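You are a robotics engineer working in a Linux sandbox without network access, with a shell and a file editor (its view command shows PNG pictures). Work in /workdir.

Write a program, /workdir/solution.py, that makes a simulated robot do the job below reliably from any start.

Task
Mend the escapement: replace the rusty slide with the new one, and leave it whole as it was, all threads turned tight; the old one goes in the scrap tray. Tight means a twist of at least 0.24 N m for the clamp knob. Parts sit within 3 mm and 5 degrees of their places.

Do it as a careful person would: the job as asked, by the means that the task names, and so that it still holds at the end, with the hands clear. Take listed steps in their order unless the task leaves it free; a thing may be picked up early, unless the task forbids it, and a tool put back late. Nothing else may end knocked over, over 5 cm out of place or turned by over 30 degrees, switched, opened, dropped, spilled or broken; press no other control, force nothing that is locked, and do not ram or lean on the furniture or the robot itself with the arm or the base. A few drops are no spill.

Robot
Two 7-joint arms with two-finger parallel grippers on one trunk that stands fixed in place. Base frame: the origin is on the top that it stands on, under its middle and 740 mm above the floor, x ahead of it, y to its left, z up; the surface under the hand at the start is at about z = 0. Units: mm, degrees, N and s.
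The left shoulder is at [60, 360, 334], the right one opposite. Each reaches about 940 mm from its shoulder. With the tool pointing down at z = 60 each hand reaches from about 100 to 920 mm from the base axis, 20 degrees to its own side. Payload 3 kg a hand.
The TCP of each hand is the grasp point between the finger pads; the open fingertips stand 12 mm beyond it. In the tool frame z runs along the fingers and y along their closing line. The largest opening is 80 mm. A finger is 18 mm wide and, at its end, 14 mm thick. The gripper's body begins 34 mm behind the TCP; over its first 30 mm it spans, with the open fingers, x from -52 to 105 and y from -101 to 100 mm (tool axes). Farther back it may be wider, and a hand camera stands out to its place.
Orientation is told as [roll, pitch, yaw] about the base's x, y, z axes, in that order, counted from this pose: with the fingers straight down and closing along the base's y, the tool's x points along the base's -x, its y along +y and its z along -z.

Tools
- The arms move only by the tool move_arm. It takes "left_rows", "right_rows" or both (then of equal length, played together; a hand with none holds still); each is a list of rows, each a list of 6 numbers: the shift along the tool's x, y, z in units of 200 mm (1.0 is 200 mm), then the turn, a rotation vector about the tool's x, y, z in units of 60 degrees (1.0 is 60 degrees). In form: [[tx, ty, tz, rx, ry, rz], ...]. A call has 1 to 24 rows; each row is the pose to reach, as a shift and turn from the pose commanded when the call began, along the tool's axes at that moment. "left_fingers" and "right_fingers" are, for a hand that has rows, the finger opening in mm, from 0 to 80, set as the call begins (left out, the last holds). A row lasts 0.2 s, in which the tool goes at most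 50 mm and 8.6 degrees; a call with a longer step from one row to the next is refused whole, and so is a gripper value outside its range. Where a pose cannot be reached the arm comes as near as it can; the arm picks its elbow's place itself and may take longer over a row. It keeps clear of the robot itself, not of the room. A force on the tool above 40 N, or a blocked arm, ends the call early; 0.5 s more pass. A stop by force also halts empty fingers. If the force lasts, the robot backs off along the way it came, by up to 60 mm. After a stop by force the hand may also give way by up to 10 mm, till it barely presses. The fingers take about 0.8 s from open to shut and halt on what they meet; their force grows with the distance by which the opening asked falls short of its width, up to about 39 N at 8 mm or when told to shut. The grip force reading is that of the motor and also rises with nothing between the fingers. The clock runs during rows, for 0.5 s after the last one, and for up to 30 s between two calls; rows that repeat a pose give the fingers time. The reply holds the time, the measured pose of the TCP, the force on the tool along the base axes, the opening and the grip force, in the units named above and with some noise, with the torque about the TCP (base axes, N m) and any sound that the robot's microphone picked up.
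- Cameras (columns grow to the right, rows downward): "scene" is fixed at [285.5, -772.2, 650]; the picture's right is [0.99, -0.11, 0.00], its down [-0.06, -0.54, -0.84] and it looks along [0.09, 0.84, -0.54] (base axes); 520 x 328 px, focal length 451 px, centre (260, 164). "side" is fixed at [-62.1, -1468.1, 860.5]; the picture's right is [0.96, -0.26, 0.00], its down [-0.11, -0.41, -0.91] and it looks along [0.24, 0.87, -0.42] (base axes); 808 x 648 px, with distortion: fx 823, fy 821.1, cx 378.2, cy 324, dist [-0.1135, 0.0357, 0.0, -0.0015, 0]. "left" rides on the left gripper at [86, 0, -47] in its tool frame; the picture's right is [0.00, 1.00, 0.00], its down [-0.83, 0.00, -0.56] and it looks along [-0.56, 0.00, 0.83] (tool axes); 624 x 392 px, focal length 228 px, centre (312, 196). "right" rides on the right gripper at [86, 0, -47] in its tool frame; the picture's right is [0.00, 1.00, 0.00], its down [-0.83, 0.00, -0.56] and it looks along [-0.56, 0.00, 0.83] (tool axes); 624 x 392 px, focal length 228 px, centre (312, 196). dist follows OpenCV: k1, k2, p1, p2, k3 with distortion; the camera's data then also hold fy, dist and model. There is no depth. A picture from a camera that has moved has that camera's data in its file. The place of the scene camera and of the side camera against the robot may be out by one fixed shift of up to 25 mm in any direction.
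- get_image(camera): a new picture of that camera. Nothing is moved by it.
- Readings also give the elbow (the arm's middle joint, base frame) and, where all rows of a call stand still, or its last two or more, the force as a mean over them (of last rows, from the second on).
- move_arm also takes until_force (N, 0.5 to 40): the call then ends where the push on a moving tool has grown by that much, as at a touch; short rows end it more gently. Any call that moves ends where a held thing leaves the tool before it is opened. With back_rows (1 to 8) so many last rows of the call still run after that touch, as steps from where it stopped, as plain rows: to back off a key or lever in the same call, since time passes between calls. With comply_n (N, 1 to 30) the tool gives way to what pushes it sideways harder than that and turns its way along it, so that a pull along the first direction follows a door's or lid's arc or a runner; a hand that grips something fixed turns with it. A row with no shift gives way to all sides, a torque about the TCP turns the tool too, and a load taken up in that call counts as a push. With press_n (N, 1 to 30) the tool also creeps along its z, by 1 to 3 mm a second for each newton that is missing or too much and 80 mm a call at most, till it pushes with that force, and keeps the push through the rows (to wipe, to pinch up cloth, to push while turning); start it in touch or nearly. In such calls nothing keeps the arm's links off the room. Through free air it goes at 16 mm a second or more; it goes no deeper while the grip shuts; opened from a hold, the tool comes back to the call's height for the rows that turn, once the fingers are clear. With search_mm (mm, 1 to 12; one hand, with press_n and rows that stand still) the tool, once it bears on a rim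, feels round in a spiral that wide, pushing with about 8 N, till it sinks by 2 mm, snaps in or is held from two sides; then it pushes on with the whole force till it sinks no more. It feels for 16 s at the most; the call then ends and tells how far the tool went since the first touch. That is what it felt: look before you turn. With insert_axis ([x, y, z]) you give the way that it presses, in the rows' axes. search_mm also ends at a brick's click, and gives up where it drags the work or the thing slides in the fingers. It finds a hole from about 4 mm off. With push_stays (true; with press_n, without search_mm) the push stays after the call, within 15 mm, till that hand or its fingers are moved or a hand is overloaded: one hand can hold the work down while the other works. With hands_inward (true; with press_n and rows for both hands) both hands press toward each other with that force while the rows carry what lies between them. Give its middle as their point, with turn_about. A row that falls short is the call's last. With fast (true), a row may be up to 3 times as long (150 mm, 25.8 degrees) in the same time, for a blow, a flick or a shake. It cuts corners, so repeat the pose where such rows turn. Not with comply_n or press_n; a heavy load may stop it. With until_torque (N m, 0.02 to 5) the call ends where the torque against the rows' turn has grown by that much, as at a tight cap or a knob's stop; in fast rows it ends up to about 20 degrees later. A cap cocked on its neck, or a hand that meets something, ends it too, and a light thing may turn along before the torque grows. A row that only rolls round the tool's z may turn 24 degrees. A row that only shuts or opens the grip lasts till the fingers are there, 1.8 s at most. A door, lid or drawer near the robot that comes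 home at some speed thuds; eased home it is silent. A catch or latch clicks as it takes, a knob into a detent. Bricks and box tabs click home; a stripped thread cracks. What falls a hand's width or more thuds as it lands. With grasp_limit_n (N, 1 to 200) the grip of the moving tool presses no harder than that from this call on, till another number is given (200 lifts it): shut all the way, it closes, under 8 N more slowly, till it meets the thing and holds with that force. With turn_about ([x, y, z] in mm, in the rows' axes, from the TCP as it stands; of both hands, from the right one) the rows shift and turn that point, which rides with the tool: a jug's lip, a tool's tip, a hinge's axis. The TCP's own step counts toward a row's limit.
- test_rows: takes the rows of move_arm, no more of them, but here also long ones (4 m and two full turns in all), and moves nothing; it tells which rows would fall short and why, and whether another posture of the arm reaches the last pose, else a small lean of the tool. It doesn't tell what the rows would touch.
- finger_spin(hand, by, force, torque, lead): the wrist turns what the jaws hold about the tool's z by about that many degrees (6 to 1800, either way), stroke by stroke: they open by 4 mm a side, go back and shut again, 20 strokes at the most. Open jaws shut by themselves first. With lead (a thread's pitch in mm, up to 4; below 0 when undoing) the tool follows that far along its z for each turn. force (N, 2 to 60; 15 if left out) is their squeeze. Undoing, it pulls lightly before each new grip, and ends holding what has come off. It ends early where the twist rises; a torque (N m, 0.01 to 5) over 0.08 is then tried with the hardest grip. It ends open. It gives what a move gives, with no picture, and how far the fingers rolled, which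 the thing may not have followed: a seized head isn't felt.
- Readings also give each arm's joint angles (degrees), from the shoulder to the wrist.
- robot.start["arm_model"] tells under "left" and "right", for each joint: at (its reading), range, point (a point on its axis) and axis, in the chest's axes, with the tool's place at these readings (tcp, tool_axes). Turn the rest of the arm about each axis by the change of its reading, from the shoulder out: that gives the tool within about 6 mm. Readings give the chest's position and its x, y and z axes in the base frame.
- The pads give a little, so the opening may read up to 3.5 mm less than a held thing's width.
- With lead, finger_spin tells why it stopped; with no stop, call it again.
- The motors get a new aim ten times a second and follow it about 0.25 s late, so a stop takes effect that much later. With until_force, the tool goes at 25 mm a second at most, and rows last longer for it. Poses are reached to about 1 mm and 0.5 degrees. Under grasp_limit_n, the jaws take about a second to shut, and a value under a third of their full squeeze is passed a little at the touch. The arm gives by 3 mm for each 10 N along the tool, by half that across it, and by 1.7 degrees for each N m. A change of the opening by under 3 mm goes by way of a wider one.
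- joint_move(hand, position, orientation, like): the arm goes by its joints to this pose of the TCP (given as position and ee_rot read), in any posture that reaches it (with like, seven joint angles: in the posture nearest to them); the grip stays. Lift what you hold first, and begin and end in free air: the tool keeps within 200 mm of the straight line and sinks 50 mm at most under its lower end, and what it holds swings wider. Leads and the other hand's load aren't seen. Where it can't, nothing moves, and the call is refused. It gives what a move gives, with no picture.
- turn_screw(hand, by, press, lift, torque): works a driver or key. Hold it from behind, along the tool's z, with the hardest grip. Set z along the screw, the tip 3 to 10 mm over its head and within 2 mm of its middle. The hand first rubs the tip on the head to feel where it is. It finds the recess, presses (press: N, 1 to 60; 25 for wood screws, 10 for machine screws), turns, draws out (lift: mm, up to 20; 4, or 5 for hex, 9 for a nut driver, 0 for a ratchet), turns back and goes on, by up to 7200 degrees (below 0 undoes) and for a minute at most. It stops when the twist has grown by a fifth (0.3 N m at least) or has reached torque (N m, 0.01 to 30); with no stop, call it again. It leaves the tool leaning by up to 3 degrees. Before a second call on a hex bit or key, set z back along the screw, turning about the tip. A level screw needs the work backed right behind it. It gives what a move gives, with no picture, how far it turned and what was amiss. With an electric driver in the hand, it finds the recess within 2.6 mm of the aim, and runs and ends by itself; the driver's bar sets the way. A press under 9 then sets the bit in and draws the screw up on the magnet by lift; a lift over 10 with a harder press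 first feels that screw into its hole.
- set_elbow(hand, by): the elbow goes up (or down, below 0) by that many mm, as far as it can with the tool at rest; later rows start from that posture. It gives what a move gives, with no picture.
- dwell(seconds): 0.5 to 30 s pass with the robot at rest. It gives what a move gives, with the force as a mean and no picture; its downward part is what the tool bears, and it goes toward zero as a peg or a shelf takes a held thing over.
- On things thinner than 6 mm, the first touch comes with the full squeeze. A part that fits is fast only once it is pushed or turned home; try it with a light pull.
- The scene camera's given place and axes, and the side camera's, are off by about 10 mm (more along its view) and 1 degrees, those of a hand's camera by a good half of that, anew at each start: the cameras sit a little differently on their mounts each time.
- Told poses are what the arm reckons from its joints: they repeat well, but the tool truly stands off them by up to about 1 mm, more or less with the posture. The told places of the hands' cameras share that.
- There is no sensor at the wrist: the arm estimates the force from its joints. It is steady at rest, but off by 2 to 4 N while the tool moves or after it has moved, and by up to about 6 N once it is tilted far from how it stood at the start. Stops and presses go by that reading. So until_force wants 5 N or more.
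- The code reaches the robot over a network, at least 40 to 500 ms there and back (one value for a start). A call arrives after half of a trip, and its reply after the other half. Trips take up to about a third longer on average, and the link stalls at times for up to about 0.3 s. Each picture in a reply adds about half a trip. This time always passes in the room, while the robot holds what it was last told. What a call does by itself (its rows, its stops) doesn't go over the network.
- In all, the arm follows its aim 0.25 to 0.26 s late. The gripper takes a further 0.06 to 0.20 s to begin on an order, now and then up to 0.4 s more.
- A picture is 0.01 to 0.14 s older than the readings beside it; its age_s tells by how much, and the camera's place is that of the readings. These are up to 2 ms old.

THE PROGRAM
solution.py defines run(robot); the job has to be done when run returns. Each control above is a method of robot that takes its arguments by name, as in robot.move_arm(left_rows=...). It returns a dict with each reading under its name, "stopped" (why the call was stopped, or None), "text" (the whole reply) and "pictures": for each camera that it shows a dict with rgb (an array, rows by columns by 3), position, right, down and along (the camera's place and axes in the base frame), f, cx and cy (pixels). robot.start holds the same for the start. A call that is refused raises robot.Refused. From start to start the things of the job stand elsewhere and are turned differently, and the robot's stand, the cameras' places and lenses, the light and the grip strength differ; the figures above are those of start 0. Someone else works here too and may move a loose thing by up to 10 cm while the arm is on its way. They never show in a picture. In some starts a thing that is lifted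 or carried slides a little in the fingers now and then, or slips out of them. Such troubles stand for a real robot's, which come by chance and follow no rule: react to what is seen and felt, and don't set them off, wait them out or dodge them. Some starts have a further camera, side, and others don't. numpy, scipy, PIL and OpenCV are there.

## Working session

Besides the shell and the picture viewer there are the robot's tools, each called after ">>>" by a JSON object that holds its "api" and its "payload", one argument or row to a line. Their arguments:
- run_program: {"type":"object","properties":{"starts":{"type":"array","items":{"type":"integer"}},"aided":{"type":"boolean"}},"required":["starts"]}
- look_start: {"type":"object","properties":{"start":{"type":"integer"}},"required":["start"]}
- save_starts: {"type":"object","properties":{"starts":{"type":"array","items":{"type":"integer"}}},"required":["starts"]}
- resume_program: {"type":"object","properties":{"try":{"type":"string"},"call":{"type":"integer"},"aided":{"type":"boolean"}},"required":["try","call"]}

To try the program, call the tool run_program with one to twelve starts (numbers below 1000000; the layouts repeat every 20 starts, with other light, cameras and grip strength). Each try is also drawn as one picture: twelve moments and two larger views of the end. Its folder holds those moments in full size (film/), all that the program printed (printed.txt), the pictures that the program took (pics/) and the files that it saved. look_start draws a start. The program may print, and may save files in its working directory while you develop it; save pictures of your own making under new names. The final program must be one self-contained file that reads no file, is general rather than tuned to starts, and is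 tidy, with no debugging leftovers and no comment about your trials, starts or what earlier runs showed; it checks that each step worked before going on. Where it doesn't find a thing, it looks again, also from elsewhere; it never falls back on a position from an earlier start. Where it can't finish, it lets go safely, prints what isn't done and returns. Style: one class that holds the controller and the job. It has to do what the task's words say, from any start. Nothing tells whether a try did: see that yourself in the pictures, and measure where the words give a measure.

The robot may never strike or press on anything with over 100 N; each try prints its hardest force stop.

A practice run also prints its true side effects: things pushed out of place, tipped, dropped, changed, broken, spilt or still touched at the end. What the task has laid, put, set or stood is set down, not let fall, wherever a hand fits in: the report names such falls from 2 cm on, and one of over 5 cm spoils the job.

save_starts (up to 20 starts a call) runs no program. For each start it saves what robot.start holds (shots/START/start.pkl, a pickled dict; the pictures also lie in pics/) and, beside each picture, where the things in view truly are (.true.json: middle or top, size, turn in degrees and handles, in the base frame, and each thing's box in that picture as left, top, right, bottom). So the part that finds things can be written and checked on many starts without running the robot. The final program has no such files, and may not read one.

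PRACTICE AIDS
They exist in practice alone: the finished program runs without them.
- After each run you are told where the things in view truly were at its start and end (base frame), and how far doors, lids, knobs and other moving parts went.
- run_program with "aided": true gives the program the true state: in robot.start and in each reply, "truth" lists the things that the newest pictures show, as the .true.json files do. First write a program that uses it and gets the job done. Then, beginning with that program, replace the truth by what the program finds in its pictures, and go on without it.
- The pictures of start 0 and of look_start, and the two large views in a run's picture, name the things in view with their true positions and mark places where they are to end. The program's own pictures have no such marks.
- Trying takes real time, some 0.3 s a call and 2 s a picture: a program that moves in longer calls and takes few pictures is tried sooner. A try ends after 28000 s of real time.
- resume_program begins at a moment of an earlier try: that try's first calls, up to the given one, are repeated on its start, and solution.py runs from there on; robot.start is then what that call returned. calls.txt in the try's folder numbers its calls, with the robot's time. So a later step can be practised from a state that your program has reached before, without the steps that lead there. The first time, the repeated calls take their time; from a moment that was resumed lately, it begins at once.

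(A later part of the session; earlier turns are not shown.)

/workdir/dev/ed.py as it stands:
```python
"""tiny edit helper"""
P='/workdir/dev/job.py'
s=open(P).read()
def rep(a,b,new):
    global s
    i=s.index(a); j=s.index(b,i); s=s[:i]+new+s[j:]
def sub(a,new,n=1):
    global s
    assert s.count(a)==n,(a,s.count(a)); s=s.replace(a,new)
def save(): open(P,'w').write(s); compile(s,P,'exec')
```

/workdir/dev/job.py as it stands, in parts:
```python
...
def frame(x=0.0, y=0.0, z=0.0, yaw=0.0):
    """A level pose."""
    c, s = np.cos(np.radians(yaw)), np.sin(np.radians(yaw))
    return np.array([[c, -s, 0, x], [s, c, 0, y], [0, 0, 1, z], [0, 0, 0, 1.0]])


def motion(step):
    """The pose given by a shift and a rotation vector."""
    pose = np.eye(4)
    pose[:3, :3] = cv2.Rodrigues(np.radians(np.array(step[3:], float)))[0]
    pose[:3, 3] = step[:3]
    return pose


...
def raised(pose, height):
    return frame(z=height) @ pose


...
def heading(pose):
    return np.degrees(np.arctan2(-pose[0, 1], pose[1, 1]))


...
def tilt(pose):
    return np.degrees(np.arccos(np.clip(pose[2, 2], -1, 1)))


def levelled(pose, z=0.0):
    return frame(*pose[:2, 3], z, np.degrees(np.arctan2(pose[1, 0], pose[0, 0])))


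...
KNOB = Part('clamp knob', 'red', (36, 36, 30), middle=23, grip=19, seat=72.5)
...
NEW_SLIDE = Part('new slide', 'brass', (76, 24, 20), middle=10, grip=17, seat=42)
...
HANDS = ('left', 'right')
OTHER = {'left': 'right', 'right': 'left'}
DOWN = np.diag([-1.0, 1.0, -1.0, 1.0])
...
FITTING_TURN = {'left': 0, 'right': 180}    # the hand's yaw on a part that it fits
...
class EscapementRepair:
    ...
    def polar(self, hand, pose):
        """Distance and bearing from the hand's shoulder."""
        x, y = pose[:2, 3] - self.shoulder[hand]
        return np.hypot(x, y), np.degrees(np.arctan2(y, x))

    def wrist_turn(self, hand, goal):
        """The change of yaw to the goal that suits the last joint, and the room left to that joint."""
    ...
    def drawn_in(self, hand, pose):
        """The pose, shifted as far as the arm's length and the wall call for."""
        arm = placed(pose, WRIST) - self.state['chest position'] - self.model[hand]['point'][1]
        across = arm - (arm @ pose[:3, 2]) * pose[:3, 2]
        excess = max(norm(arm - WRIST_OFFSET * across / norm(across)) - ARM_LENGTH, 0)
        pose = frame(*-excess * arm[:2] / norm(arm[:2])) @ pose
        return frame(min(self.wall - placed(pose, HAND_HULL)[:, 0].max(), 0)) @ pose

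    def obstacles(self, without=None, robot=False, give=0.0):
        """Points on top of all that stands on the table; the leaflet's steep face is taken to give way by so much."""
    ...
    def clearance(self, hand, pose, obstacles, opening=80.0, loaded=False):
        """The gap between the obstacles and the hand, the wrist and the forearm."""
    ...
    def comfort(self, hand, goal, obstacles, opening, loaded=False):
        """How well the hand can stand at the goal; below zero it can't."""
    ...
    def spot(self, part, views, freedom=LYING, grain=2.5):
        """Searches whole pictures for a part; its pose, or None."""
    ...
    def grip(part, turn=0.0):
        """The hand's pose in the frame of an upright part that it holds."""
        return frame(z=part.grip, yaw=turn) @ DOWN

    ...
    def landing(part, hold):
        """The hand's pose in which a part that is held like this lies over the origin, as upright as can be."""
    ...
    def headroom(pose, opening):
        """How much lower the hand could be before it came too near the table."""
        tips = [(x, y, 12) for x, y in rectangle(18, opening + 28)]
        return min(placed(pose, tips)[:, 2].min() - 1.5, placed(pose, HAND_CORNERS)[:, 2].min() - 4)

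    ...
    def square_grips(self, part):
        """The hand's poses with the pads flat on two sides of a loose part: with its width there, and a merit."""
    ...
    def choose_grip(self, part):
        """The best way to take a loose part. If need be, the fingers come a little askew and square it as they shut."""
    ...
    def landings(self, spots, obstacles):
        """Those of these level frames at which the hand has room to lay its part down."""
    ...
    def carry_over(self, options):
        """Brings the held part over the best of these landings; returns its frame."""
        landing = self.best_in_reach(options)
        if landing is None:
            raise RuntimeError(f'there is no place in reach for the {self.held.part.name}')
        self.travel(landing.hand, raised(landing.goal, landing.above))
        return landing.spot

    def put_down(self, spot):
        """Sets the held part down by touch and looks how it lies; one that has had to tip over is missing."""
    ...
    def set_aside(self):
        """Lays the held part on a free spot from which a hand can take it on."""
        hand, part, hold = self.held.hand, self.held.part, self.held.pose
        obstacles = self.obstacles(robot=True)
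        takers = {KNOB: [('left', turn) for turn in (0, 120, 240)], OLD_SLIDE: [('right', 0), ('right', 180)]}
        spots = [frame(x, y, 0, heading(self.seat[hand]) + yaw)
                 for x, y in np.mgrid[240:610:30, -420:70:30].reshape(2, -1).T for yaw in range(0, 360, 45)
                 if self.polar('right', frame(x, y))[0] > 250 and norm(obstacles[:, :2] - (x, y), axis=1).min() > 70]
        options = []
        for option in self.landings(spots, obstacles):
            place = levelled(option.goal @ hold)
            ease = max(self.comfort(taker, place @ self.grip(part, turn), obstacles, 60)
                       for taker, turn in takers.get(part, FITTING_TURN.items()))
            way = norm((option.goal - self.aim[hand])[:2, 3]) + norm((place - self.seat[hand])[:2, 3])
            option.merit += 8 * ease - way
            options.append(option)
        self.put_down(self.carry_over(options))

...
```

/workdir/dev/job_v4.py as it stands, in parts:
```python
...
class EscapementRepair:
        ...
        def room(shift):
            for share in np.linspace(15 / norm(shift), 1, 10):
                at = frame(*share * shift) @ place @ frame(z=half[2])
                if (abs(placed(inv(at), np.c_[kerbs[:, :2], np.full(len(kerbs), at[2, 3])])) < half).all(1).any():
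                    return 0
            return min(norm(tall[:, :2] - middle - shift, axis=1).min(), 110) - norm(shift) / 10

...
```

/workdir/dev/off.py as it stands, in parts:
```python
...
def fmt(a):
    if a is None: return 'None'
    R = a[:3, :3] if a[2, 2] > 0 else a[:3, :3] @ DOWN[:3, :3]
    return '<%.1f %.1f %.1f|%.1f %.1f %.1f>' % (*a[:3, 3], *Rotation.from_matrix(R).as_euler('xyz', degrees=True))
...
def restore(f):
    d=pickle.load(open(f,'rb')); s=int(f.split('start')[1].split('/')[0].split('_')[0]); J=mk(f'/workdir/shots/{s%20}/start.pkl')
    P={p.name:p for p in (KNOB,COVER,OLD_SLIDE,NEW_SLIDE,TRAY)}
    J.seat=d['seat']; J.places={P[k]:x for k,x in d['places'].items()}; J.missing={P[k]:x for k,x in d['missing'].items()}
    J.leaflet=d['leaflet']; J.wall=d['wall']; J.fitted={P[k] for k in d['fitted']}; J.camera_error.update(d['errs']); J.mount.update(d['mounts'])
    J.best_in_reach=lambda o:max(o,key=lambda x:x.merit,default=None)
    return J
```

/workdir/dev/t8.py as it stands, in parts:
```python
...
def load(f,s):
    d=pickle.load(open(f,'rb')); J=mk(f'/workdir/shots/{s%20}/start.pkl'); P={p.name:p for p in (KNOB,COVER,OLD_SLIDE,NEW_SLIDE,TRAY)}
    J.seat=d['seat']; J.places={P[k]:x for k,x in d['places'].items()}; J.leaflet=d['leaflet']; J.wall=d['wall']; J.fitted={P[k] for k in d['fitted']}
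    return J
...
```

```bash
cd /workdir; for s in 256 242 244; do echo == $s; W=200 dev/L 058 $s 280 1250 | grep -E "best_in_reach \{merit.*press|'until_force': 20|LOCATED rusty" | cut -c1-150; done
```

```text
== 256
 305 < LOCATED rusty slide <357.8 69.7 12.8|-90.0 0.0 76.1 v> TRUE [[369,68,12.0],76,90]
 334 < best_in_reach {merit=47.03 hand=left goal=<367.5 128.5 16.8|0.0 0.0 0.0 v> shift=[-0,-45.0] press=0}
 348 #180 L 11 {'until_force': 20} [367.4,84,18.5] [0,0.1,0.0] F [0.5,1.5,3.3] Tz 0.06 op 0.0 25.8 j [38,22,3,151,-7,7,47] 
 378 < LOCATED rusty slide <359.5 32.8 12.4|-90.0 0.0 77.6 v> TRUE [[370,31,12.0],77,90]
 378 < best_in_reach {merit=14.04 hand=left goal=<369.8 29.0 36.4|8.2 11.9 1.7 v> shift=[-0,-30.0] press=2}
 406 #203 L 8 {'until_force': 20} [370.7,-0.7,39.1] [8.1,11.8,1.9] F [0.5,0.4,5.7] Tz -0.04 op 0.0 28.0 j [57,26,-8,130,13,38,40] 
 432 < LOCATED rusty slide <359.5 3.9 13.5|-90.0 0.0 77.7 v> TRUE [[370,3,12.0],77,90]
 432 < best_in_reach {merit=26.52 hand=left goal=<369.8 0.1 37.6|8.2 11.9 1.7 v> shift=[-0,-30.0] press=2}
 456 #224 L 7 {'until_force': 20} [370.3,-30.5,39.2] [8,11.8,1.7] F [1.4,1,6.0] Tz 0.02 op 0.0 28.5 j [68,30,-16,126,20,41,37] 
 482 < LOCATED rusty slide <359.8 -26.0 13.7|-90.0 0.0 77.8 v> TRUE [[370,-27,12.0],77,90]
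 482 < best_in_reach {merit=31.11 hand=left goal=<369.5 -89.3 17.7|0.0 0.0 180.0 v> shift=[0,45.0] press=0}
 502 #245 L 11 {'until_force': 20} [369.7,-44.3,18.2] [0.1,-0.1,-179.7] F [-0.2,-1.7,-1.3] Tz 0.08 op 0.0 25.3 j [56,30,-3,133,5,17,-131] 
 533 < LOCATED rusty slide <359.5 10.4 13.4|-90.0 0.0 78.6 v> TRUE [[370,9,12.0],78,90]
 533 < best_in_reach {merit=9.07 hand=left goal=<369.3 10.1 37.3|-8.0 0.0 0.0 v> shift=[0,30.0] press=2}
 555 #268 L 8 {'until_force': 20} [370.2,38.9,37.7] [-8,-0.1,-0.1] F [0.7,-3.6,4.0] Tz -0.04 op 0.0 28.1 j [52,22,-1,146,42,8,10] 
 583 < LOCATED rusty slide <360.4 40.8 12.2|-90.0 0.0 78.6 v> TRUE [[371,39,12.0],78,90]
 599 < best_in_reach {merit=21.81 hand=right goal=<370.7 37.2 36.2|8.2 11.9 1.7 v> shift=[-0,-70.0] press=2}
 615 #293 R 16 {'until_force': 20} [371.7,-32.5,39.4] [8.2,11.8,1.5] F [-2.8,0.7,3.5] Tz 0.03 op 0.0 27.5 j [40,22,6,141,32,23,14] 
 642 < LOCATED rusty slide <361.3 -27.5 12.2|-90.0 0.0 77.8 v> TRUE [[371,-30,12.0],78,90]
 655 < best_in_reach {merit=27.84 hand=left goal=<371.1 -31.3 36.1|-8.0 0.0 180.0 v> shift=[7.8,-29.0] press=2}
 672 #318 L 7 {'until_force': 20} [379.3,-60.1,37.6] [-7.8,-0.1,-179.9] F [-0.4,2.4,6.4] Tz -0.01 op 0.0 26.2 j [53,30,0,126,-9,31,-119] 
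 702 < LOCATED rusty slide <367.9 -54.4 12.9|-90.0 0.0 -101.8> TRUE [[378,-56,12.0],78,90]
 702 < best_in_reach {merit=19.28 hand=left goal=<377.7 -58.1 36.8|-8.0 0.0 180.0 v> shift=[-7.8,29.0] press=2}
 720 #341 L 8 {'until_force': 20} [371,-30.6,37.6] [-7.5,0.1,-179.9] F [1.4,-2.8,3.0] Tz -0.04 op 0.0 27.1 j [47,27,5,132,-15,28,-116] 
 749 < LOCATED rusty slide <360.4 -26.7 13.9|-90.0 0.0 -101.9> TRUE [[371,-28,12.0],78,90]
 762 < best_in_reach {merit=27.00 hand=right goal=<371.8 -29.2 37.8|8.0 0.0 75.0 v> shift=[7.8,-29.0] press=2}
 777 #367 R 8 {'until_force': 20} [379.3,-58,37.5] [8.1,-0.2,75.3] F [-3.4,2,4.0] Tz -0.02 op 0.0 28.5 j [44,21,0,144,20,21,-51] 
 801 < LOCATED rusty slide <388.1 -59.7 12.9|-90.0 0.0 -102.6 v> TRUE [[378,-56,12.0],77,90]
 801 < best_in_reach {merit=28.62 hand=right goal=<378.4 -59.1 36.8|-8.0 0.0 180.0 v> shift=[-7.8,29.0] press=2}
 824 #389 R 7 {'until_force': 20} [370.8,-30.8,37.9] [-8,0,-180.0] F [-2.8,-1.1,5.7] Tz 0.01 op 0.0 27.1 j [40,22,9,147,21,6,-154] 
 857 < LOCATED rusty slide <360.3 -26.7 13.0|90.0 -0.0 77.3> TRUE [[371,-29,12.0],77,90]
 857 < best_in_reach {merit=26.89 hand=right goal=<370.1 -30.6 36.9|-8.0 0.0 180.0 v> shift=[7.8,-29.0] press=2}
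 873 #412 R 7 {'until_force': 20} [378,-58.4,37.7] [-7.9,0.2,-180.0] F [-3.9,3.5,4.4] Tz -0.19 op 0.0 27.5 j [24,21,16,150,1,4,-142] 
 906 < LOCATED rusty slide <388.3 -60.7 12.5|-90.0 0.0 -102.9 v> TRUE [[379,-57,12.0],77,90]
 918 < best_in_reach {merit=20.49 hand=left goal=<379.9 -59.7 36.5|8.2 11.9 31.7 v> shift=[-7.8,29.0] press=2}
 932 #438 L 7 {'until_force': 20} [372.7,-32.7,38.2] [7.8,11.9,31.5] F [0.8,-2.5,4.1] Tz -0.1 op 0.0 28.2 j [45,28,4,128,15,35,67] 
 957 < LOCATED rusty slide <360.8 -27.6 13.2|90.0 0.0 -102.5 v> TRUE [[371,-29,12.0],77,90]
 957 < best_in_reach {merit=26.08 hand=left goal=<372.1 -30.6 37.2|8.2 11.9 46.7 v> shift=[7.8,-29.0] press=2}
 976 #459 L 7 {'until_force': 20} [380.7,-59.3,38.2] [8.1,11.8,46.7] F [-0.8,0.2,5.3] Tz -0.09 op 0.0 27.1 j [48,30,2,125,21,34,78] 
 1002 < LOCATED rusty slide <368.3 -56.0 12.6|90.0 -0.0 -102.2 v> TRUE [[379,-58,12.0],77,90]
 1016 < best_in_reach {merit=19.41 hand=right goal=<379.4 -59.3 36.7|8.2 11.9 31.7 v> shift=[-7.8,29.0] press=2}
 1030 #484 R 7 {'until_force': 20} [373.5,-29.2,38.7] [8.1,11.6,31.8] F [-1.7,-1.8,3.0] Tz -0.03 op 0.0 27.0 j [42,23,3,137,19,30,-4] 
 1057 < LOCATED rusty slide <362.6 -28.8 11.7|90.0 0.0 -102.4 v> TRUE [[372,-31,12.0],78,90]
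 1070 < best_in_reach {merit=27.87 hand=left goal=<373.7 -32.2 35.7|8.2 11.9 31.7 v> shift=[7.8,-29.0] press=2}
 1085 #508 L 8 {'until_force': 20} [381.6,-60.7,37.9] [8,11.7,31.8] F [0.2,2.7,7.0] Tz -0.14 op 0.0 26.8 j [46,31,4,122,14,37,70] 
 1110 < LOCATED rusty slide <368.5 -57.6 12.6|90.0 0.0 77.8> TRUE [[379,-60,12.0],77,90]
 1110 < best_in_reach {merit=19.41 hand=left goal=<378.7 -61.3 36.5|-8.0 0.0 -165.0 v> shift=[-7.8,-29.0] press=2}
 1127 #529 L 7 {'until_force': 20} [371.6,-90.8,37.4] [-8,0.2,-165.1] F [1.2,0.4,5.6] Tz -0.13 op 0.0 24.9 j [33,35,22,119,-26,38,-91] 
 1156 < LOCATED rusty slide <362.2 -85.9 13.8|90.0 0.0 78.0> TRUE [[372,-88,12.0],78,90]
 1156 < best_in_reach {merit=80.58 hand=left goal=<372.0 -89.6 37.7|-8.0 0.0 180.0 v> shift=[60,-103.9] press=2}
 1179 #553 L 24 {'until_force': 20} [429.8,-189.1,37.4] [-8.2,-0.1,-179.9] F [0.5,1,5.9] Tz -0.11 op 0.0 18.1 j [34,51,28,91,-33,53,-104] 
 1180 #554 L 1 {'until_force': 20} [432.5,-193.5,37.2] [-8.1,-0.1,-179.9] F [0.2,1.2,5.8] Tz -0.13 op 0.0 18.1 j [34,52,28,90,-33,54,-104] 
 1209 < LOCATED rusty slide <417.7 -184.6 12.7|90.0 0.0 -97.6 v> TRUE [[428,-186,12.0],82,90]
 1239 #584 R 3 {'until_force': 20} [427.8,-186.1,34.8] [10.2,0.1,81.9] F [-3.6,0.8,-5.4] Tz 0.03 op 19.8 36.1 j [28,19,-2,147,16,23,-72] 
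== 242
 302 #150 R 14 {'until_force': 20} [340.5,-70.5,128.3] [0,-0.1,90.5] F [1.8,0.4,-2.8] Tz -0.23 op 23.8 37.0 j [46,0,-1,156,0,24,-45] 
 344 < LOCATED rusty slide <426.0 80.6 0.0|0.0 0.0 113.0> TRUE [[427,80,10.0],-67,180]
 380 < best_in_reach {merit=24.98 hand=left goal=<426.5 78.9 32.0|8.2 11.9 1.7 v> shift=[-0,-30.0] press=2}
 395 #179 L 7 {'until_force': 20} [427.1,48.7,35.3] [8.2,11.8,1.6] F [0.4,4.9,6.2] Tz 0.08 op 0.0 28.4 j [36,27,4,129,0,38,41] 
 427 < LOCATED rusty slide <427.4 51.6 0.0|0.0 0.0 112.7> TRUE [[427,52,10.0],-67,180]
 427 < best_in_reach {merit=25.53 hand=left goal=<428.0 49.9 32.0|8.2 11.9 1.7 v> shift=[-7.8,29.0] press=2}
 462 #200 L 8 {'until_force': 20} [420.9,76.9,35.3] [7.8,11.8,1.5] F [3.4,-3.1,4.3] Tz 0.13 op 0.0 28.9 j [46,25,-7,134,8,36,32] 
 495 < LOCATED rusty slide <419.8 79.0 0.0|0.0 0.0 112.3> TRUE [[419,79,10.0],-67,180]
 518 < best_in_reach {merit=22.24 hand=right goal=<420.3 77.3 32.0|8.2 11.9 1.7 v> shift=[0,30.0] press=2}
 533 #226 R 8 {'until_force': 20} [421.5,107.1,35.4] [8.2,11.6,2.1] F [-0.2,-0.6,4.3] Tz -0.13 op 0.0 26.6 j [46,36,4,114,22,33,30] 
 565 < LOCATED rusty slide <419.3 107.4 0.0|0.0 0.0 112.9> TRUE [[420,107,10.0],-67,180]
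 586 < best_in_reach {merit=45.74 hand=left goal=<403.4 166.6 16.0|0.0 0.0 0.0 v> shift=[11.6,-43.5] press=0}
 601 #251 L 11 {'until_force': 20} [415.2,123.1,16.4] [-0.3,-0.1,-0.1] F [0.1,2.4,1.1] Tz 0.06 op 0.0 26.3 j [29,24,3,148,-7,8,38] 
 632 < LOCATED rusty slide <426.3 70.6 0.0|0.0 0.0 105.0> TRUE [[426,71,10.0],-75,180]
 632 < best_in_reach {merit=26.77 hand=left goal=<426.8 68.9 32.0|8.2 11.9 1.7 v> shift=[-15,26.0] press=2}
 664 #273 L 7 {'until_force': 20} [412.9,93.9,35.3] [8,11.7,1.6] F [1.6,-2.9,4.9] Tz 0.09 op 0.0 28.1 j [43,23,-6,137,6,34,33] 
 694 < LOCATED rusty slide <412.0 95.8 0.0|0.0 0.0 104.8> TRUE [[412,96,10.0],-75,180]
 694 < best_in_reach {merit=13.57 hand=left goal=<412.0 97.5 31.9|-8.0 0.0 0.0 v> shift=[0,30.0] press=2}
 720 #296 L 8 {'until_force': 20} [412.2,126.1,33.9] [-8.1,-0.3,-0.2] F [0.1,-1.8,4.7] Tz -0.17 op 0.0 28.7 j [40,20,0,149,48,8,-8] 
 749 < LOCATED rusty slide <412.4 124.5 0.0|0.0 0.0 105.2> TRUE [[412,124,10.0],-75,180]
 749 < best_in_reach {merit=36.88 hand=left goal=<396.9 182.5 16.0|0.0 0.0 0.0 v> shift=[11.6,-43.5] press=0}
 772 #318 L 11 {'until_force': 20} [408.4,139.3,15.7] [0,0.2,0.0] F [2.2,1.5,0.1] Tz 0.21 op 0.0 22.4 j [46,23,-8,150,24,8,14] 
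 802 < LOCATED rusty slide <416.7 86.9 0.0|0.0 0.0 97.5> TRUE [[416,87,10.0],-82,180]
 802 < best_in_reach {merit=25.83 hand=left goal=<416.8 88.7 32.0|-8.2 11.9 13.3 v> shift=[-0,-30.0] press=2}
 834 #339 L 7 {'until_force': 20} [418,60.2,35.3] [-8.2,11.7,13.4] F [1.8,5,6.6] Tz 0.08 op 0.0 20.6 j [68,27,-26,136,57,31,6] 
 863 < LOCATED rusty slide <417.5 60.3 0.0|0.0 0.0 97.7> TRUE [[417,60,10.0],-82,180]
 863 < best_in_reach {merit=26.62 hand=left goal=<418.1 61.9 32.0|-8.2 11.9 -1.7 v> shift=[-0,-30.0] press=2}
 895 #360 L 8 {'until_force': 20} [418.7,33,35.2] [-8.1,12,-1.5] F [1.3,4.9,6.5] Tz 0.11 op 0.0 28.1 j [82,34,-39,131,59,42,-6] 
 925 < LOCATED rusty slide <428.8 33.4 16.6|-90.0 0.0 97.7> TRUE [[418,33,10.0],-82,180]
 925 < best_in_reach {merit=14.88 hand=left goal=<419.4 30.3 40.6|8.2 11.9 1.7 v> shift=[-0,-30.0] press=2}
 957 #382 L 8 {'until_force': 20} [420.4,0.7,35.2] [8,11.8,1.7] F [0.6,5.6,7.1] Tz 0.16 op 0.0 28.3 j [49,30,-4,124,8,40,39] 
 986 < LOCATED rusty slide <419.5 4.0 0.0|0.0 0.0 97.9> TRUE [[419,4,10.0],-82,180]
 986 < best_in_reach {merit=102.90 hand=left goal=<420.8 2.8 32.0|8.2 11.9 31.7 v> shift=[60,-103.9] press=2}
 1026 #403 L 24 {'until_force': 20} [478.8,-95.8,34.5] [8.2,12.1,31.6] F [-0.9,5.1,4.9] Tz 0.28 op 0.0 28.3 j [56,44,-12,100,24,51,60] 
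 1028 #404 L 1 {'until_force': 20} [481.1,-100.6,34.3] [8.2,12.1,31.6] F [-1.2,3.7,3.2] Tz 0.44 op 0.0 28.8 j [56,44,-12,98,24,51,60] 
 1056 < LOCATED rusty slide <474.5 -91.8 0.0|0.0 0.0 97.8> TRUE [[474,-92,10.0],-82,180]
 1088 #433 R 3 {'until_force': 20} [474.1,-91,33.6] [9.9,0,97.9] F [-0.1,1.2,-2.1] Tz -0.06 op 23.8 37.5 j [33,27,-1,130,8,32,-73] 
 1123 #451 R 4 {'until_force': 20} [473.9,-187.7,31.7] [-0.1,-0.1,-149.3] F [-0.7,1,-1.5] Tz -0.2 op 23.8 37.0 j [12,22,8,145,-13,13,-179] 
 1159 #468 R 4 {'until_force': 20} [513.4,-298.9,28.4] [0.1,0.1,90.1] F [2.3,-0.8,-2.4] Tz -0.07 op 41.8 37.3 j [16,24,-6,143,10,14,-90] 
 1206 #488 L 4 {'until_force': 20} [329.8,-269.5,34.3] [0.1,0,-45.3] F [0.8,0.1,-2.2] Tz 0.07 op 35.0 36.7 j [66,48,1,93,-1,39,22] 
== 244
 284 < best_in_reach {merit=21.18 hand=left goal=<334.8 93.0 38.9|-8.0 0.0 0.0 v> shift=[-7.8,29.0] press=2}
 298 #174 L 7 {'until_force': 20} [326.1,122.6,33.8] [-7.9,0.1,-0.3] F [0,-1.7,5.9] Tz -0.12 op 0.0 27.8 j [24,17,24,160,49,-2,-2] 
 324 < LOCATED rusty slide <327.4 119.2 0.0|0.0 0.0 72.9> TRUE [[329,120,10.0],73,180]
 324 < best_in_reach {merit=30.09 hand=left goal=<327.9 120.9 32.0|-8.2 11.9 -1.7 v> shift=[0,30.0] press=2}
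 360 #195 L 8 {'until_force': 20} [328.6,150,35.5] [-8.4,11.8,-1.8] F [-0.1,-1.9,4.9] Tz -0.1 op 0.0 27.7 j [33,14,6,158,45,18,-5] 
 386 < LOCATED rusty slide <328.4 148.9 0.0|0.0 0.0 73.2> TRUE [[330,149,10.0],73,180]
 386 < best_in_reach {merit=17.15 hand=left goal=<328.4 150.6 31.9|-8.0 0.0 0.0 v> shift=[-7.8,29.0] press=2}
 408 #218 L 7 {'until_force': 20} [321.2,179,34.0] [-7.9,-0.1,-0.1] F [-0.2,-1.2,8.7] Tz -0.2 op 0.0 25.7 j [33,15,13,160,84,2,-38] 
 432 < LOCATED rusty slide <321.4 178.0 0.0|0.0 0.0 73.6> TRUE [[322,178,10.0],73,180]
 446 < best_in_reach {merit=19.23 hand=right goal=<321.4 179.6 31.9|-8.0 0.0 0.0 v> shift=[0,30.0] press=2}
 459 #242 R 7 {'until_force': 20} [322.7,208.9,33.8] [-7.7,0.3,-0.1] F [-0.3,-2.2,4.6] Tz 0.05 op 0.0 27.8 j [62,42,4,102,-8,43,72] 
 487 < LOCATED rusty slide <323.3 206.5 0.0|0.0 0.0 73.6> TRUE [[323,207,10.0],74,180]
 487 < best_in_reach {merit=34.10 hand=right goal=<307.6 265.1 16.0|0.0 0.0 0.0 v> shift=[11.6,-43.5] press=0}
 510 #265 R 11 {'until_force': 20} [319,222,16.5] [0.2,0,0.1] F [-1.7,1.2,0.4] Tz 0.07 op 0.0 26.8 j [67,43,-2,105,2,32,64] 
 536 < LOCATED rusty slide <333.3 193.7 0.0|0.0 0.0 59.1> TRUE [[333,194,10.0],59,180]
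 536 < best_in_reach {merit=18.16 hand=right goal=<333.3 195.4 31.9|-8.0 0.0 0.0 v> shift=[-15,26.0] press=2}
 560 #287 R 8 {'until_force': 20} [319.1,221.8,33.9] [-7.9,-0.1,0.0] F [-0.7,-0.9,3.4] Tz -0.06 op 0.0 28.2 j [73,44,-7,99,3,44,66] 
 587 < LOCATED rusty slide <320.2 218.8 0.0|0.0 0.0 59.2> TRUE [[320,219,10.0],59,180]
 587 < best_in_reach {merit=27.71 hand=right goal=<320.2 217.1 31.9|8.0 0.0 0.0 v> shift=[0,180.0] press=2}
 613 #310 R 24 {'until_force': 20} [320.5,328.6,33.9] [7.8,-0.1,0.0] F [-1.6,-1.9,5.7] Tz 0.06 op 0.0 26.3 j [77,54,-10,84,18,36,58] 
 616 #311 R 14 {'until_force': 20} [319.9,396.8,33.9] [7.9,-0.1,0.0] F [-1.3,-2.7,5.1] Tz 0.22 op 0.0 26.7 j [76,68,-10,57,16,49,64] 
 653 < LOCATED rusty slide <320.9 384.6 0.0|0.0 0.0 59.8> TRUE [[321,385,10.0],60,180]
 668 #341 R 3 {'until_force': 20} [320,382.1,35.7] [9.9,19.8,-120.5] F [0.7,0.3,-2.8] Tz -0.11 op 23.8 36.0 j [59,62,18,72,-50,38,-135] 
 712 #376 L 4 {'until_force': 20} [264.7,-175.3,31.7] [0,0.2,137.5] F [1.1,-0.5,-2.6] Tz -0.24 op 23.8 35.5 j [67,34,2,121,-3,25,-151] 
 751 #396 R 4 {'until_force': 20} [510.5,-179.9,28.9] [0.1,0.1,89.7] F [-0.1,-0.1,-1.4] Tz -0.02 op 41.8 35.9 j [21,26,0,138,-1,16,-67] 
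 826 #438 L 4 {'until_force': 20} [405,-291.7,34.0] [-0.1,0,-0.1] F [0.4,0.7,-0.9] Tz -0.17 op 35.0 35.4 j [63,57,-2,75,2,48,61] 
```

```bash
cd /workdir/dev; cat off.py; cat R.py; cat go.py; sed -n 1,200p wrap.py | cut -c1-200
```

```text
"""offline helpers: import job with a fake robot"""
import sys, pickle, numpy as np, cv2
sys.path.insert(0, '/workdir/dev')
from job import *
np.set_printoptions(precision=2, suppress=True, linewidth=200)
class Fake:
    def __init__(s, start): s.start = start; s.pic = None
    def get_image(s, camera): return {'pictures': {camera: s.pic}}
def mk(startpkl='/workdir/shots/0/start.pkl'):
    return EscapementRepair(Fake(pickle.load(open(startpkl, 'rb'))))
def old(J, f, hand):
    d = pickle.load(open(f, 'rb')); J.robot.pic = d['pic']; v = J.look(hand); v.rgb = d['pic']['rgb']; v.d = d; return v
def new(J, f):
    d = pickle.load(open(f, 'rb')); d['pic']['rgb'] = cv2.imdecode(d['png'], 1)[:, :, ::-1]
    J.robot.pic = d['pic']; h = d['hand']; J.camera_error[h] = d['err']; J.mount[h] = d['mount']; J.seat = d['seat']
    v = J.look(h); v.rgb = d['pic']['rgb']; v.d = d; return v
def fmt(a):
    if a is None: return 'None'
    R = a[:3, :3] if a[2, 2] > 0 else a[:3, :3] @ DOWN[:3, :3]
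    return '<%.1f %.1f %.1f|%.1f %.1f %.1f>' % (*a[:3, 3], *Rotation.from_matrix(R).as_euler('xyz', degrees=True))
def draw(J, v, part, pose, sc=2):
    im = cv2.resize(np.ascontiguousarray(v.rgb[:, :, ::-1]), None, fx=sc, fy=sc, interpolation=cv2.INTER_CUBIC)
    for colour, pieces in SOLIDS[part].items():
        for e in J.blobs(v, colour):
            for p in e: cv2.circle(im, tuple(int(t) for t in (p + .5) * sc), 0, (255, 0, 255), -1)
        if pose is not None:
            for q in pieces: cv2.polylines(im, [cv2.convexHull(((J.project(v, placed(pose, q)) + .5) * sc).astype(np.int32))], True, (0, 255, 0), 1)
    return im
def truth(s):
    import json,glob
    T={}
    for f in glob.glob(f'/workdir/shots/{s%20}/pics/*.true.json'):
        d=json.load(open(f))
        for t in (d if isinstance(d,list) else d['things']):
            if 'centre' in t: T[t['name']]=t
    return T
def world(s):
    J=mk(f'/workdir/shots/{s}/start.pkl'); T=truth(s)
    K=frame(*T['cover plate']['centre'][:2],0,-90); J.seat={'right':K,'left':K}
    for p in (TRAY,NEW_SLIDE):
        if p.name in T: J.places[p]=frame(*T[p.name]['centre'][:2],0,T[p.name]['yaw'])
    L=T['leaflet']; F=frame(*L['centre'][:2],0,L['yaw']+90)
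    tent=roof(-100,104,-218,222,0); tent[:,2]=np.minimum((tent[:,0]+104)*1.75,270); J.leaflet=placed(F,tent)
    return J
def restore(f):
    d=pickle.load(open(f,'rb')); s=int(f.split('start')[1].split('/')[0].split('_')[0]); J=mk(f'/workdir/shots/{s%20}/start.pkl')
    P={p.name:p for p in (KNOB,COVER,OLD_SLIDE,NEW_SLIDE,TRAY)}
    J.seat=d['seat']; J.places={P[k]:x for k,x in d['places'].items()}; J.missing={P[k]:x for k,x in d['missing'].items()}
    J.leaflet=d['leaflet']; J.wall=d['wall']; J.fitted={P[k] for k in d['fitted']}; J.camera_error.update(d['errs']); J.mount.update(d['mounts'])
    J.best_in_reach=lambda o:max(o,key=lambda x:x.merit,default=None)
    return J
# R.py run_start view_no exp.py : solution.py that resumes with the state saved at that view (resume at call view_no-1)
import sys,pickle,base64,re
run,n,exp=sys.argv[1],int(sys.argv[2]),sys.argv[3]
d=pickle.load(open(f'/workdir/runs/{run}/v{n:03d}.pkl','rb')); d.pop('png')
s=int(run.split('start')[1].split('_')[0]); st=pickle.load(open(f'/workdir/shots/{s%20}/start.pkl','rb'))
d['start']={'arm_model':st['arm_model']}; d['n']=int(sys.argv[4]) if len(sys.argv)>4 else n-1
open('/workdir/solution.py','w').write(open('/workdir/dev/job.py').read()+open('/workdir/dev/wrap.py').read()+f"\nimport base64\n_STATE=_pk.loads(base64.b64decode({base64.b64encode(pickle.dumps(d))!r}))\n"+open(exp).read())
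def _experiment(J, px):
    J.run()


# ======== dev wrapper (not part of the final program)
import pickle as _pk, time as _tm, traceback as _tb
_DROP = None
import warnings; warnings.simplefilter("ignore")
_LOG = open('log.txt', 'w')
def _fmt(a):
    if isinstance(a, Part): return a.name
    if isinstance(a, np.ndarray) and a.shape == (4, 4):
        R = a[:3, :3] if a[2, 2] > 0 else a[:3, :3] @ DOWN[:3, :3]
        return '<%.1f %.1f %.1f|%.1f %.1f %.1f%s>' % (*a[:3, 3], *Rotation.from_matrix(R).as_euler('xyz', degrees=True), '' if a[2, 2] > 0 else ' v')
    if isinstance(a, SimpleNamespace): return 'view%s' % a.n if hasattr(a, 'n') else '{' + ' '.join(k + '=' + _fmt(DOWN @ x if k == 'hold' else x) for k, x in vars(a).items() if k not in ('above', 'sp
    if isinstance(a, (list, tuple)): return '[' + ','.join(_fmt(x) for x in a[:5]) + (']' if len(a) <= 5 else '..]')
    if isinstance(a, (float, np.floating)): return '%.2f' % a
    if isinstance(a, np.ndarray): return str(np.round(a, 1).tolist()) if a.size < 8 else 'arr%s' % (a.shape,)
    return str(a)[:70]
class _Proxy:
    def __init__(s, r): s._r = r; s.start = r.start; s.Refused = r.Refused; s.n = 0; s.t = 0; s.depth = 0; s.truth = None; s.npic = 0; s.drops = 0; s.rng = np.random.default_rng(int(abs(sum(r.start['l
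    def log(s, *a): print('%5.0f' % s.t, ' ' * s.depth + ' '.join(str(x) for x in a), file=_LOG, flush=True)
    def __getattr__(s, name):
        def f(**kw):
            J = getattr(s, 'J', None); rows = name == 'move_arm' and J and J.held and J.held.part not in J.fitted and kw.get(J.held.hand + '_rows')
            if rows and len(kw) == 1 and len(rows) > 5 and _DROP and s.drops < _DROP[1] and s.rng.random() < _DROP[0] and J.holds():
                h = J.held.hand; k = int(s.rng.integers(2, len(rows) - 1)); s.drops += 1
                P = [motion(np.array(r) * (200, 200, 200, 60, 60, 60)) for r in rows]
                s._r.move_arm(**{h + '_rows': rows[:k]})
                rest = [(step_between(P[k - 1], p) / (200, 200, 200, 60, 60, 60)).tolist() for p in [P[k - 1]] * int(s.rng.integers(1, 4)) + P[k:k + 3]]
                s._r.move_arm(**{h + '_rows': rest, h + '_fingers': min(J.held.width + 8, 80)})
                rep = s._r.move_arm(**{h + '_rows': [[0] * 6], h + '_fingers': 0}); s.n += 3
                rep['stopped'] = 'test rig drop'; s.log('RIG DROP', J.held.part.name, k, len(rows)); s.t = rep['t']
                return rep
            rep = getattr(s._r, name)(**kw); s.n += 1
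            s.t = rep.get('t', s.t)
            h = kw.get('hand') or ('left' if 'left_rows' in kw else 'right')
            if name == 'get_image':
                s.npic += 1
                s.last_pic = rep['pictures'][kw['camera']]
                if rep.get('truth'): s.truth = {t['name']: t for t in rep['truth'] if 'centre' in t}; s.log('   truth', [(k[:5], t['centre'], t['yaw'], t['tilt']) for k, t in s.truth.items() if k != '
            elif name == 'test_rows':
                s.log('#%d test' % s.n, h, rep['text'][:260].replace('\n', ' '))
            else:
                extra = [l for l in rep['text'].split('\n') if not l.startswith(('left', 'right', 'chest', 't:', 'stop', 'head', 'truth'))]
                s.log('#%d' % s.n, h[0].upper(), len(kw.get(h + '_rows', [])), {k: v for k, v in kw.items() if not k.endswith('rows')} or '', rep[h + '_position'], rep[h + '_ee_rot'], 'F', rep[h + '_f
            return rep
        return f
_QUIET = {'in_reach', 'ways_out', 'tcp', 'rows', 'play', 'move', 'polar', 'wrist_turn', 'obstacles', 'clearance', 'route', 'reaches', 'comfort', 'told_pose', 'camera', 'project', 'back_project', 'samp
def _wrap(name, fn):
    def g(self, *a, **k):
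        px = self.robot
        if name == 'fit':
            t = _tm.process_time(); r = fn(self, *a, **k); px.log('fit', _fmt(a[0]), _fmt(a[1]), _fmt(a[2]), '->', _fmt(r), '%.1fs' % (_tm.process_time() - t)); return r
        px.log('>', name, *[_fmt(x) if name not in ('best_in_reach', 'carry_over') else len(x) if isinstance(x, list) else '' for x in a], k or ''); px.depth += 1
        try: r = fn(self, *a, **k)
        except Exception as e:
            px.depth -= 1
            if not getattr(e, '_seen', 0): print('%.0f' % px.t, end=' '); px.log('!! raised in', name, repr(e)); e._seen = 1
            raise
        px.depth -= 1
        if name == 'see_hold': px.log('< hold', r, _fmt(DOWN @ self.held.pose))
        elif name == 'locate': px.log('< LOCATED', a[0].name, _fmt(self.places.get(a[0], 'seat')), 'TRUE', (px.truth or {}).get(a[0].name) and [px.truth[a[0].name][q] for q in ('centre', 'yaw', 'tilt'
        elif name == 'calibrate': px.log('< calib', np.round(step_between(np.eye(4), self.camera_error[a[0]]), 2), _fmt(self.seat[a[0]]))
        elif name == 'find_wall': px.log('< wall', round(self.wall - self.seat['right'][0, 3]))
        elif name == 'map_leaflet': px.log('< leaflet', np.round(self.leaflet[[0, -1]]).tolist() if len(self.leaflet) else None)
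        elif r is not None: px.log('<', name, _fmt(r))
        return r
    return g
for _n, _f in list(vars(EscapementRepair).items()):
    if callable(_f) and not isinstance(_f, staticmethod) and not _n.startswith('_') and _n not in _QUIET:
        setattr(EscapementRepair, _n, _wrap(_n, _f))
_look = EscapementRepair.look
def _look2(self, hand):
    v = _look(self, hand); px = self.robot; v.n = px.n
    _pk.dump({'pic': {k: x for k, x in px.last_pic.items() if k != 'rgb'}, 'hand': hand, 'err': self.camera_error[hand], 'mount': self.mount.get(hand), 'tool': self.tcp(hand), 'leaflet': self.leaflet,
    return v
EscapementRepair.look = _look2
def _restore(J, d):
    P = {p.name: p for p in (KNOB, COVER, OLD_SLIDE, NEW_SLIDE, TRAY)}
    J.seat = d['seat']; J.places = {P[k]: x for k, x in d['places'].items()}
    J.camera_error.update(d.get('errs', {d['hand']: d['err']})); J.mount.update(d.get('mounts', {d['hand']: d['mount']}))
    if 'leaflet' in d: J.leaflet = d['leaflet']; J.fitted = {P[k] for k in d['fitted']}
    J.wall = d.get('wall', d['seat']['right'][0, 3] + 445); J.missing = {P[k]: x for k, x in d.get('missing', {}).items()}; J.scrapped = d.get('scrapped', False)
    if d.get('held2'): J.held = SimpleNamespace(**{**d['held2'], 'part': P[d['held2']['part']]})
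def run(robot):
    px = _Proxy(robot)
    try:
        if '_STATE' in globals():
            px.start = {**_STATE['start'], **robot.start}; px.n = _STATE['n']
            J = px.J = EscapementRepair(px); _restore(J, _STATE); _experiment(J, px)
        else: px.J = EscapementRepair(px); px.J.run()
    except Exception:
        px.log(_tb.format_exc()); print(_tb.format_exc()[-300:])
    print('t', px.t, 'calls', px.n)
```

View /workdir/runs/058_start241/film.png

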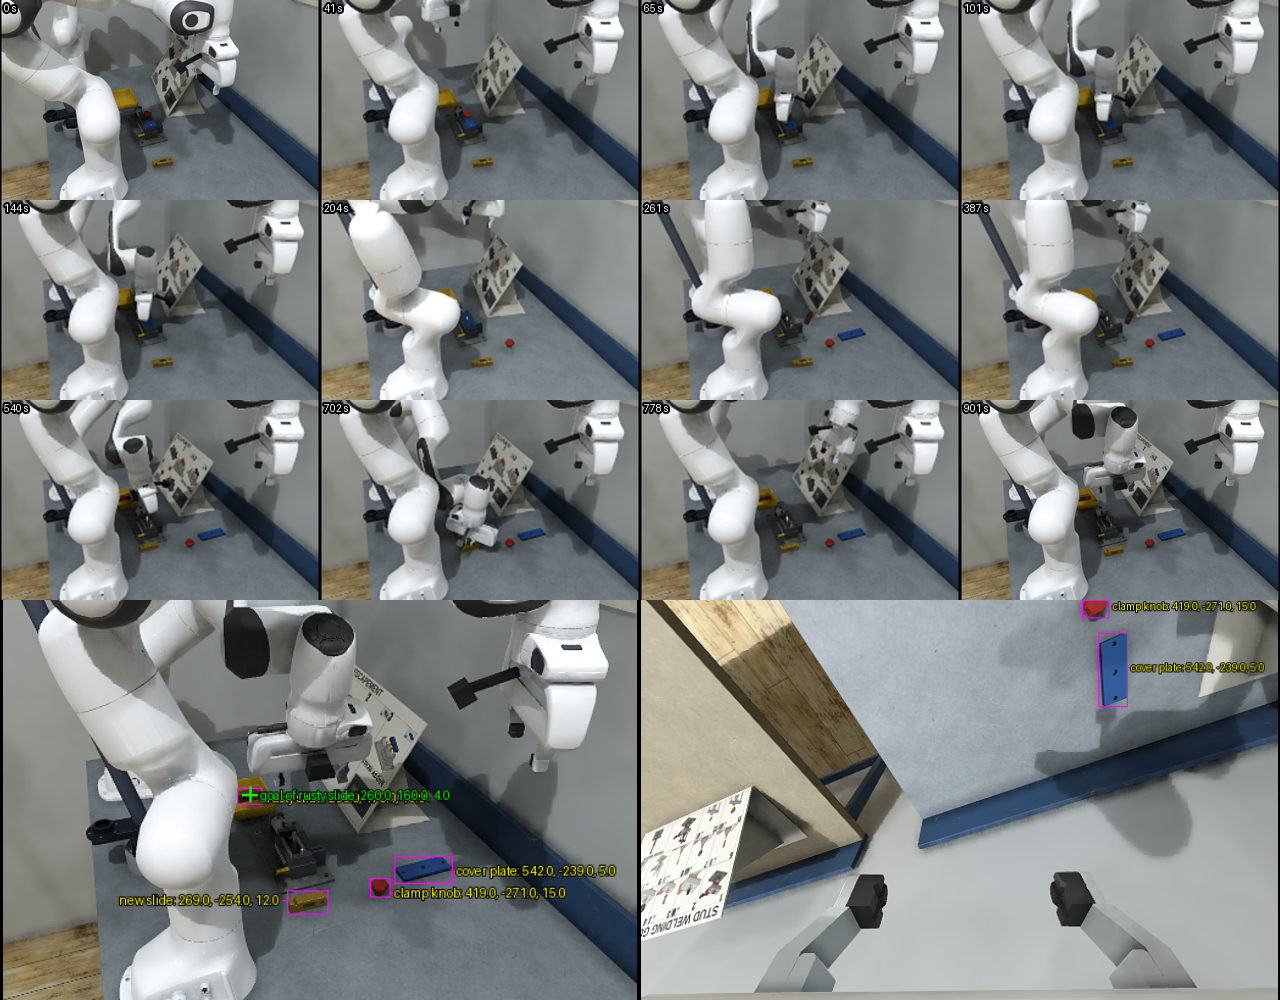

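```bash
cd /workdir/dev; ls ../runs/058_start241/v45*; cat > t20.py <<'E'
from off import *
J=restore('/workdir/runs/058_start241/v455.pkl')
d=pickle.load(open('/workdir/runs/058_start241/v455.pkl','rb')); print(d.keys())
g=J.choose_grip(NEW_SLIDE); print(g.hand,fmt(g.goal),fmt(DOWN@g.hold),g.merit,g.width)
del J.places[NEW_SLIDE]
J.aim[g.hand]=g.goal
J.held=SimpleNamespace(hand=g.hand,part=NEW_SLIDE,pose=g.hold,width=g.width,opening=80)
L=J.landing(NEW_SLIDE,g.hold); print('landing',fmt(L),fmt(L@g.hold),J.headroom(L,80))
ob=J.obstacles(robot=True); hand=g.hand
spots=[frame(x,y,0,-90+yaw) for x,y in np.mgrid[240:610:30,-420:70:30].reshape(2,-1).T for yaw in range(0,360,45) if J.polar('right',frame(x,y))[0]>250 and norm(ob[:,:2]-(x,y),axis=1).min()>70]
print(len(spots)/8, sorted({(int(s[0,3]),int(s[1,3])) for s in spots}))
import collections; c=collections.Counter()
for s in spots:
    goal=s@L
    own, other = (min(J.polar(side, goal @ frame(z=z))[0] for z in (-120, -280)) for side in (hand, OTHER[hand]))
    c[(J.wrist_turn(hand,goal)[1]<5, own<295, other<140, J.polar(hand,goal)[0]>820, not np.allclose(J.drawn_in(hand,goal),goal), J.clearance(hand,goal,ob,80,True)<3)]+=1
for k,v in c.most_common(): print([int(i) for i in k],v)
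E
python3 t20.py
```

```text
../runs/058_start241/v450.pkl
../runs/058_start241/v453.pkl
../runs/058_start241/v455.pkl
dict_keys(['pic', 'hand', 'err', 'mount', 'tool', 'leaflet', 'wall', 'missing', 'scrapped', 'fitted', 'errs', 'mounts', 'held2', 'seat', 'places', 'truth', 'held', 'png'])
left <268.3 -254.9 19.0|0.0 20.0 -92.9> <9.4 0.0 -3.6|70.0 0.0 90.0> -185.57101517270587 76
landing <5.7 0.0 19.6|0.0 55.0 0.0> <8.2 0.0 9.8|55.0 0.0 -90.0> -7.513683517656371
35.0 [(330, -420), (330, -390), (330, -360), (330, -330), (330, -300), (360, -420), (360, -390), (360, -360), (390, -420), (390, -390), (390, -360), (420, -420), (420, -390), (420, -360), (450, -420), (450, -390), (450, -360), (450, -150), (480, -420), (480, -390), (480, -360), (510, -420), (510, -390), (510, -360), (540, -420), (540, -390), (540, -360), (570, -420), (570, -390), (570, -360), (570, -330), (600, -420), (600, -390), (600, -360), (600, -330)]
[0, 0, 0, 1, 1, 0] 109
[0, 0, 0, 1, 1, 1] 40
[0, 0, 0, 0, 0, 1] 31
[0, 0, 0, 1, 0, 1] 20
[0, 0, 0, 0, 1, 0] 18
[0, 0, 0, 0, 1, 1] 12
[1, 0, 0, 1, 1, 0] 11
[1, 0, 0, 1, 1, 1] 10
[1, 0, 0, 0, 1, 1] 8
[0, 0, 1, 0, 0, 1] 6
[0, 0, 0, 1, 0, 0] 4
[0, 0, 1, 1, 1, 1] 3
[0, 0, 0, 0, 0, 0] 2
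[0, 0, 1, 0, 1, 1] 2
[0, 0, 1, 1, 1, 0] 2
[0, 0, 1, 0, 0, 0] 1
[1, 0, 0, 0, 0, 1] 1
```

```bash
cd /workdir/dev; python3 - <<'E'
from ed import *
rep('''        spots = [frame(x, y, 0, heading(self.seat[hand]) + yaw)
                 for x, y in np.mgrid[240:610:30''','''        self.put_down(self.carry_over(options))''','''        room = {(x, y): min(norm(obstacles[:, :2] - (x, y), axis=1).min(), 70)
                for x, y in product(range(240, 610, 30), range(-420, 70, 30))}
        spots = [frame(*xy, 0, heading(self.seat[hand]) + yaw) for xy, yaw in product(room, range(0, 360, 45))
                 if self.polar('right', frame(*xy))[0] > 250 and room[xy] >= part.size[0] / 2 + 12]
        options = []
        for option in self.landings(spots, obstacles):
            place = levelled(option.goal @ hold)
            ease = max(self.comfort(taker, place @ self.grip(part, turn), obstacles, 60)
                       for taker, turn in takers.get(part, FITTING_TURN.items()))
            way = norm((option.goal - self.aim[hand])[:2, 3]) + norm((place - self.seat[hand])[:2, 3])
            option.merit += 8 * ease - way + 20 * room[tuple(option.spot[:2, 3])]
            options.append(option)
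''')
save()
E
cat > t20.py <<'E'
# are there landings for awkward holds on a crowded table?
from off import *
import glob,time
class Found(Exception): pass
def opts(J,hand,part,hold,width):
    J.held=SimpleNamespace(hand=hand,part=part,pose=hold,width=width,opening=min(width+14,80))
    def co(o): raise Found(list(o))
    J.carry_over=co
    try: J.set_aside()
    except Found as e: return e.args[0]
for run in sys.argv[1:]:
    for f in sorted(glob.glob(f'/workdir/runs/{run}/v*.pkl')):
        d=pickle.load(open(f,'rb'))
        if {'clamp knob','cover plate'}<=set(d['places']) and not d['held2']: break
    J=restore(f); base=dict(J.places); row=[]; t=time.time()
    for part,name,place in ((NEW_SLIDE,'side',frame(z=12)@motion([0,0,0,90,0,0])@frame(z=-10)),(NEW_SLIDE,'flip',frame(z=20)@motion([0,0,0,180,0,0])),(KNOB,'side',frame(z=17)@motion([0,0,0,100,0,0])@frame(z=-20)),(KNOB,'flip',frame(z=30)@motion([0,0,0,180,0,0]))):
        for hand in HANDS:
            J.places=dict(base); J.places.pop(NEW_SLIDE,None) if part is NEW_SLIDE else None
            J.places[part]=frame(450,-200)@place
            gs=[(3*tilt(J.landing(part,inv(p)@J.places[part])@inv(p)@J.places[part])-m,p,w) for p,w,m in J.square_grips(part) if J.headroom(p,w+14)>-5]
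            _,p,w=min(gs,key=lambda g:g[0]); hold=inv(p)@J.places.pop(part)
            J.aim[hand]=raised(p,40)
            o=opts(J,hand,part,hold,w); row.append('%s%s%s:%d'%(part.name[:1],name[0],hand[0],len(o)))
    print(run,*row,round(time.time()-t),flush=True)
E
cd /workdir/runs; ls -d 058*; cd ../dev; (for r in 241 256 240 244 247 248 250 252 253 255 242 246; do echo 058_start$r; done) | xargs -P 6 -n 2 python3 t20.py
```

```text
058_start240
058_start241
058_start242
058_start244
058_start246
058_start247
058_start248
058_start250
058_start252
058_start253
058_start255
058_start256
058_start241 nsl:1 nsr:74 nfl:16 nfr:145 csl:3 csr:128 cfl:1 cfr:101 16
058_start247 nsl:3 nsr:66 nfl:14 nfr:124 csl:10 csr:130 cfl:10 cfr:106 18
058_start240 nsl:19 nsr:153 nfl:74 nfr:215 csl:66 csr:243 cfl:60 cfr:222 18
058_start242 nsl:7 nsr:94 nfl:60 nfr:233 csl:34 csr:106 cfl:26 cfr:88 25
058_start248 nsl:0 nsr:122 nfl:18 nfr:195 csl:5 csr:119 cfl:2 cfr:99 14
058_start250 nsl:83 nsr:258 nfl:213 nfr:359 csl:121 csr:356 cfl:110 cfr:297 33
058_start253 nsl:69 nsr:290 nfl:185 nfr:387 csl:145 csr:431 cfl:117 cfr:376 34
058_start256 nsl:3 nsr:120 nfl:30 nfr:197 csl:52 csr:254 cfl:51 cfr:235 19
058_start244 nsl:6 nsr:117 nfl:35 nfr:191 csl:50 csr:184 cfl:47 cfr:163 18
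058_start246 nsl:55 nsr:270 nfl:119 nfr:327 csl:76 csr:282 cfl:68 cfr:255 16
058_start255 nsl:25 nsr:175 nfl:55 nfr:225 csl:85 csr:273 cfl:80 cfr:245 9
058_start252 nsl:73 nsr:240 nfl:193 nfr:330 csl:126 csr:306 cfl:111 cfr:283 11
```

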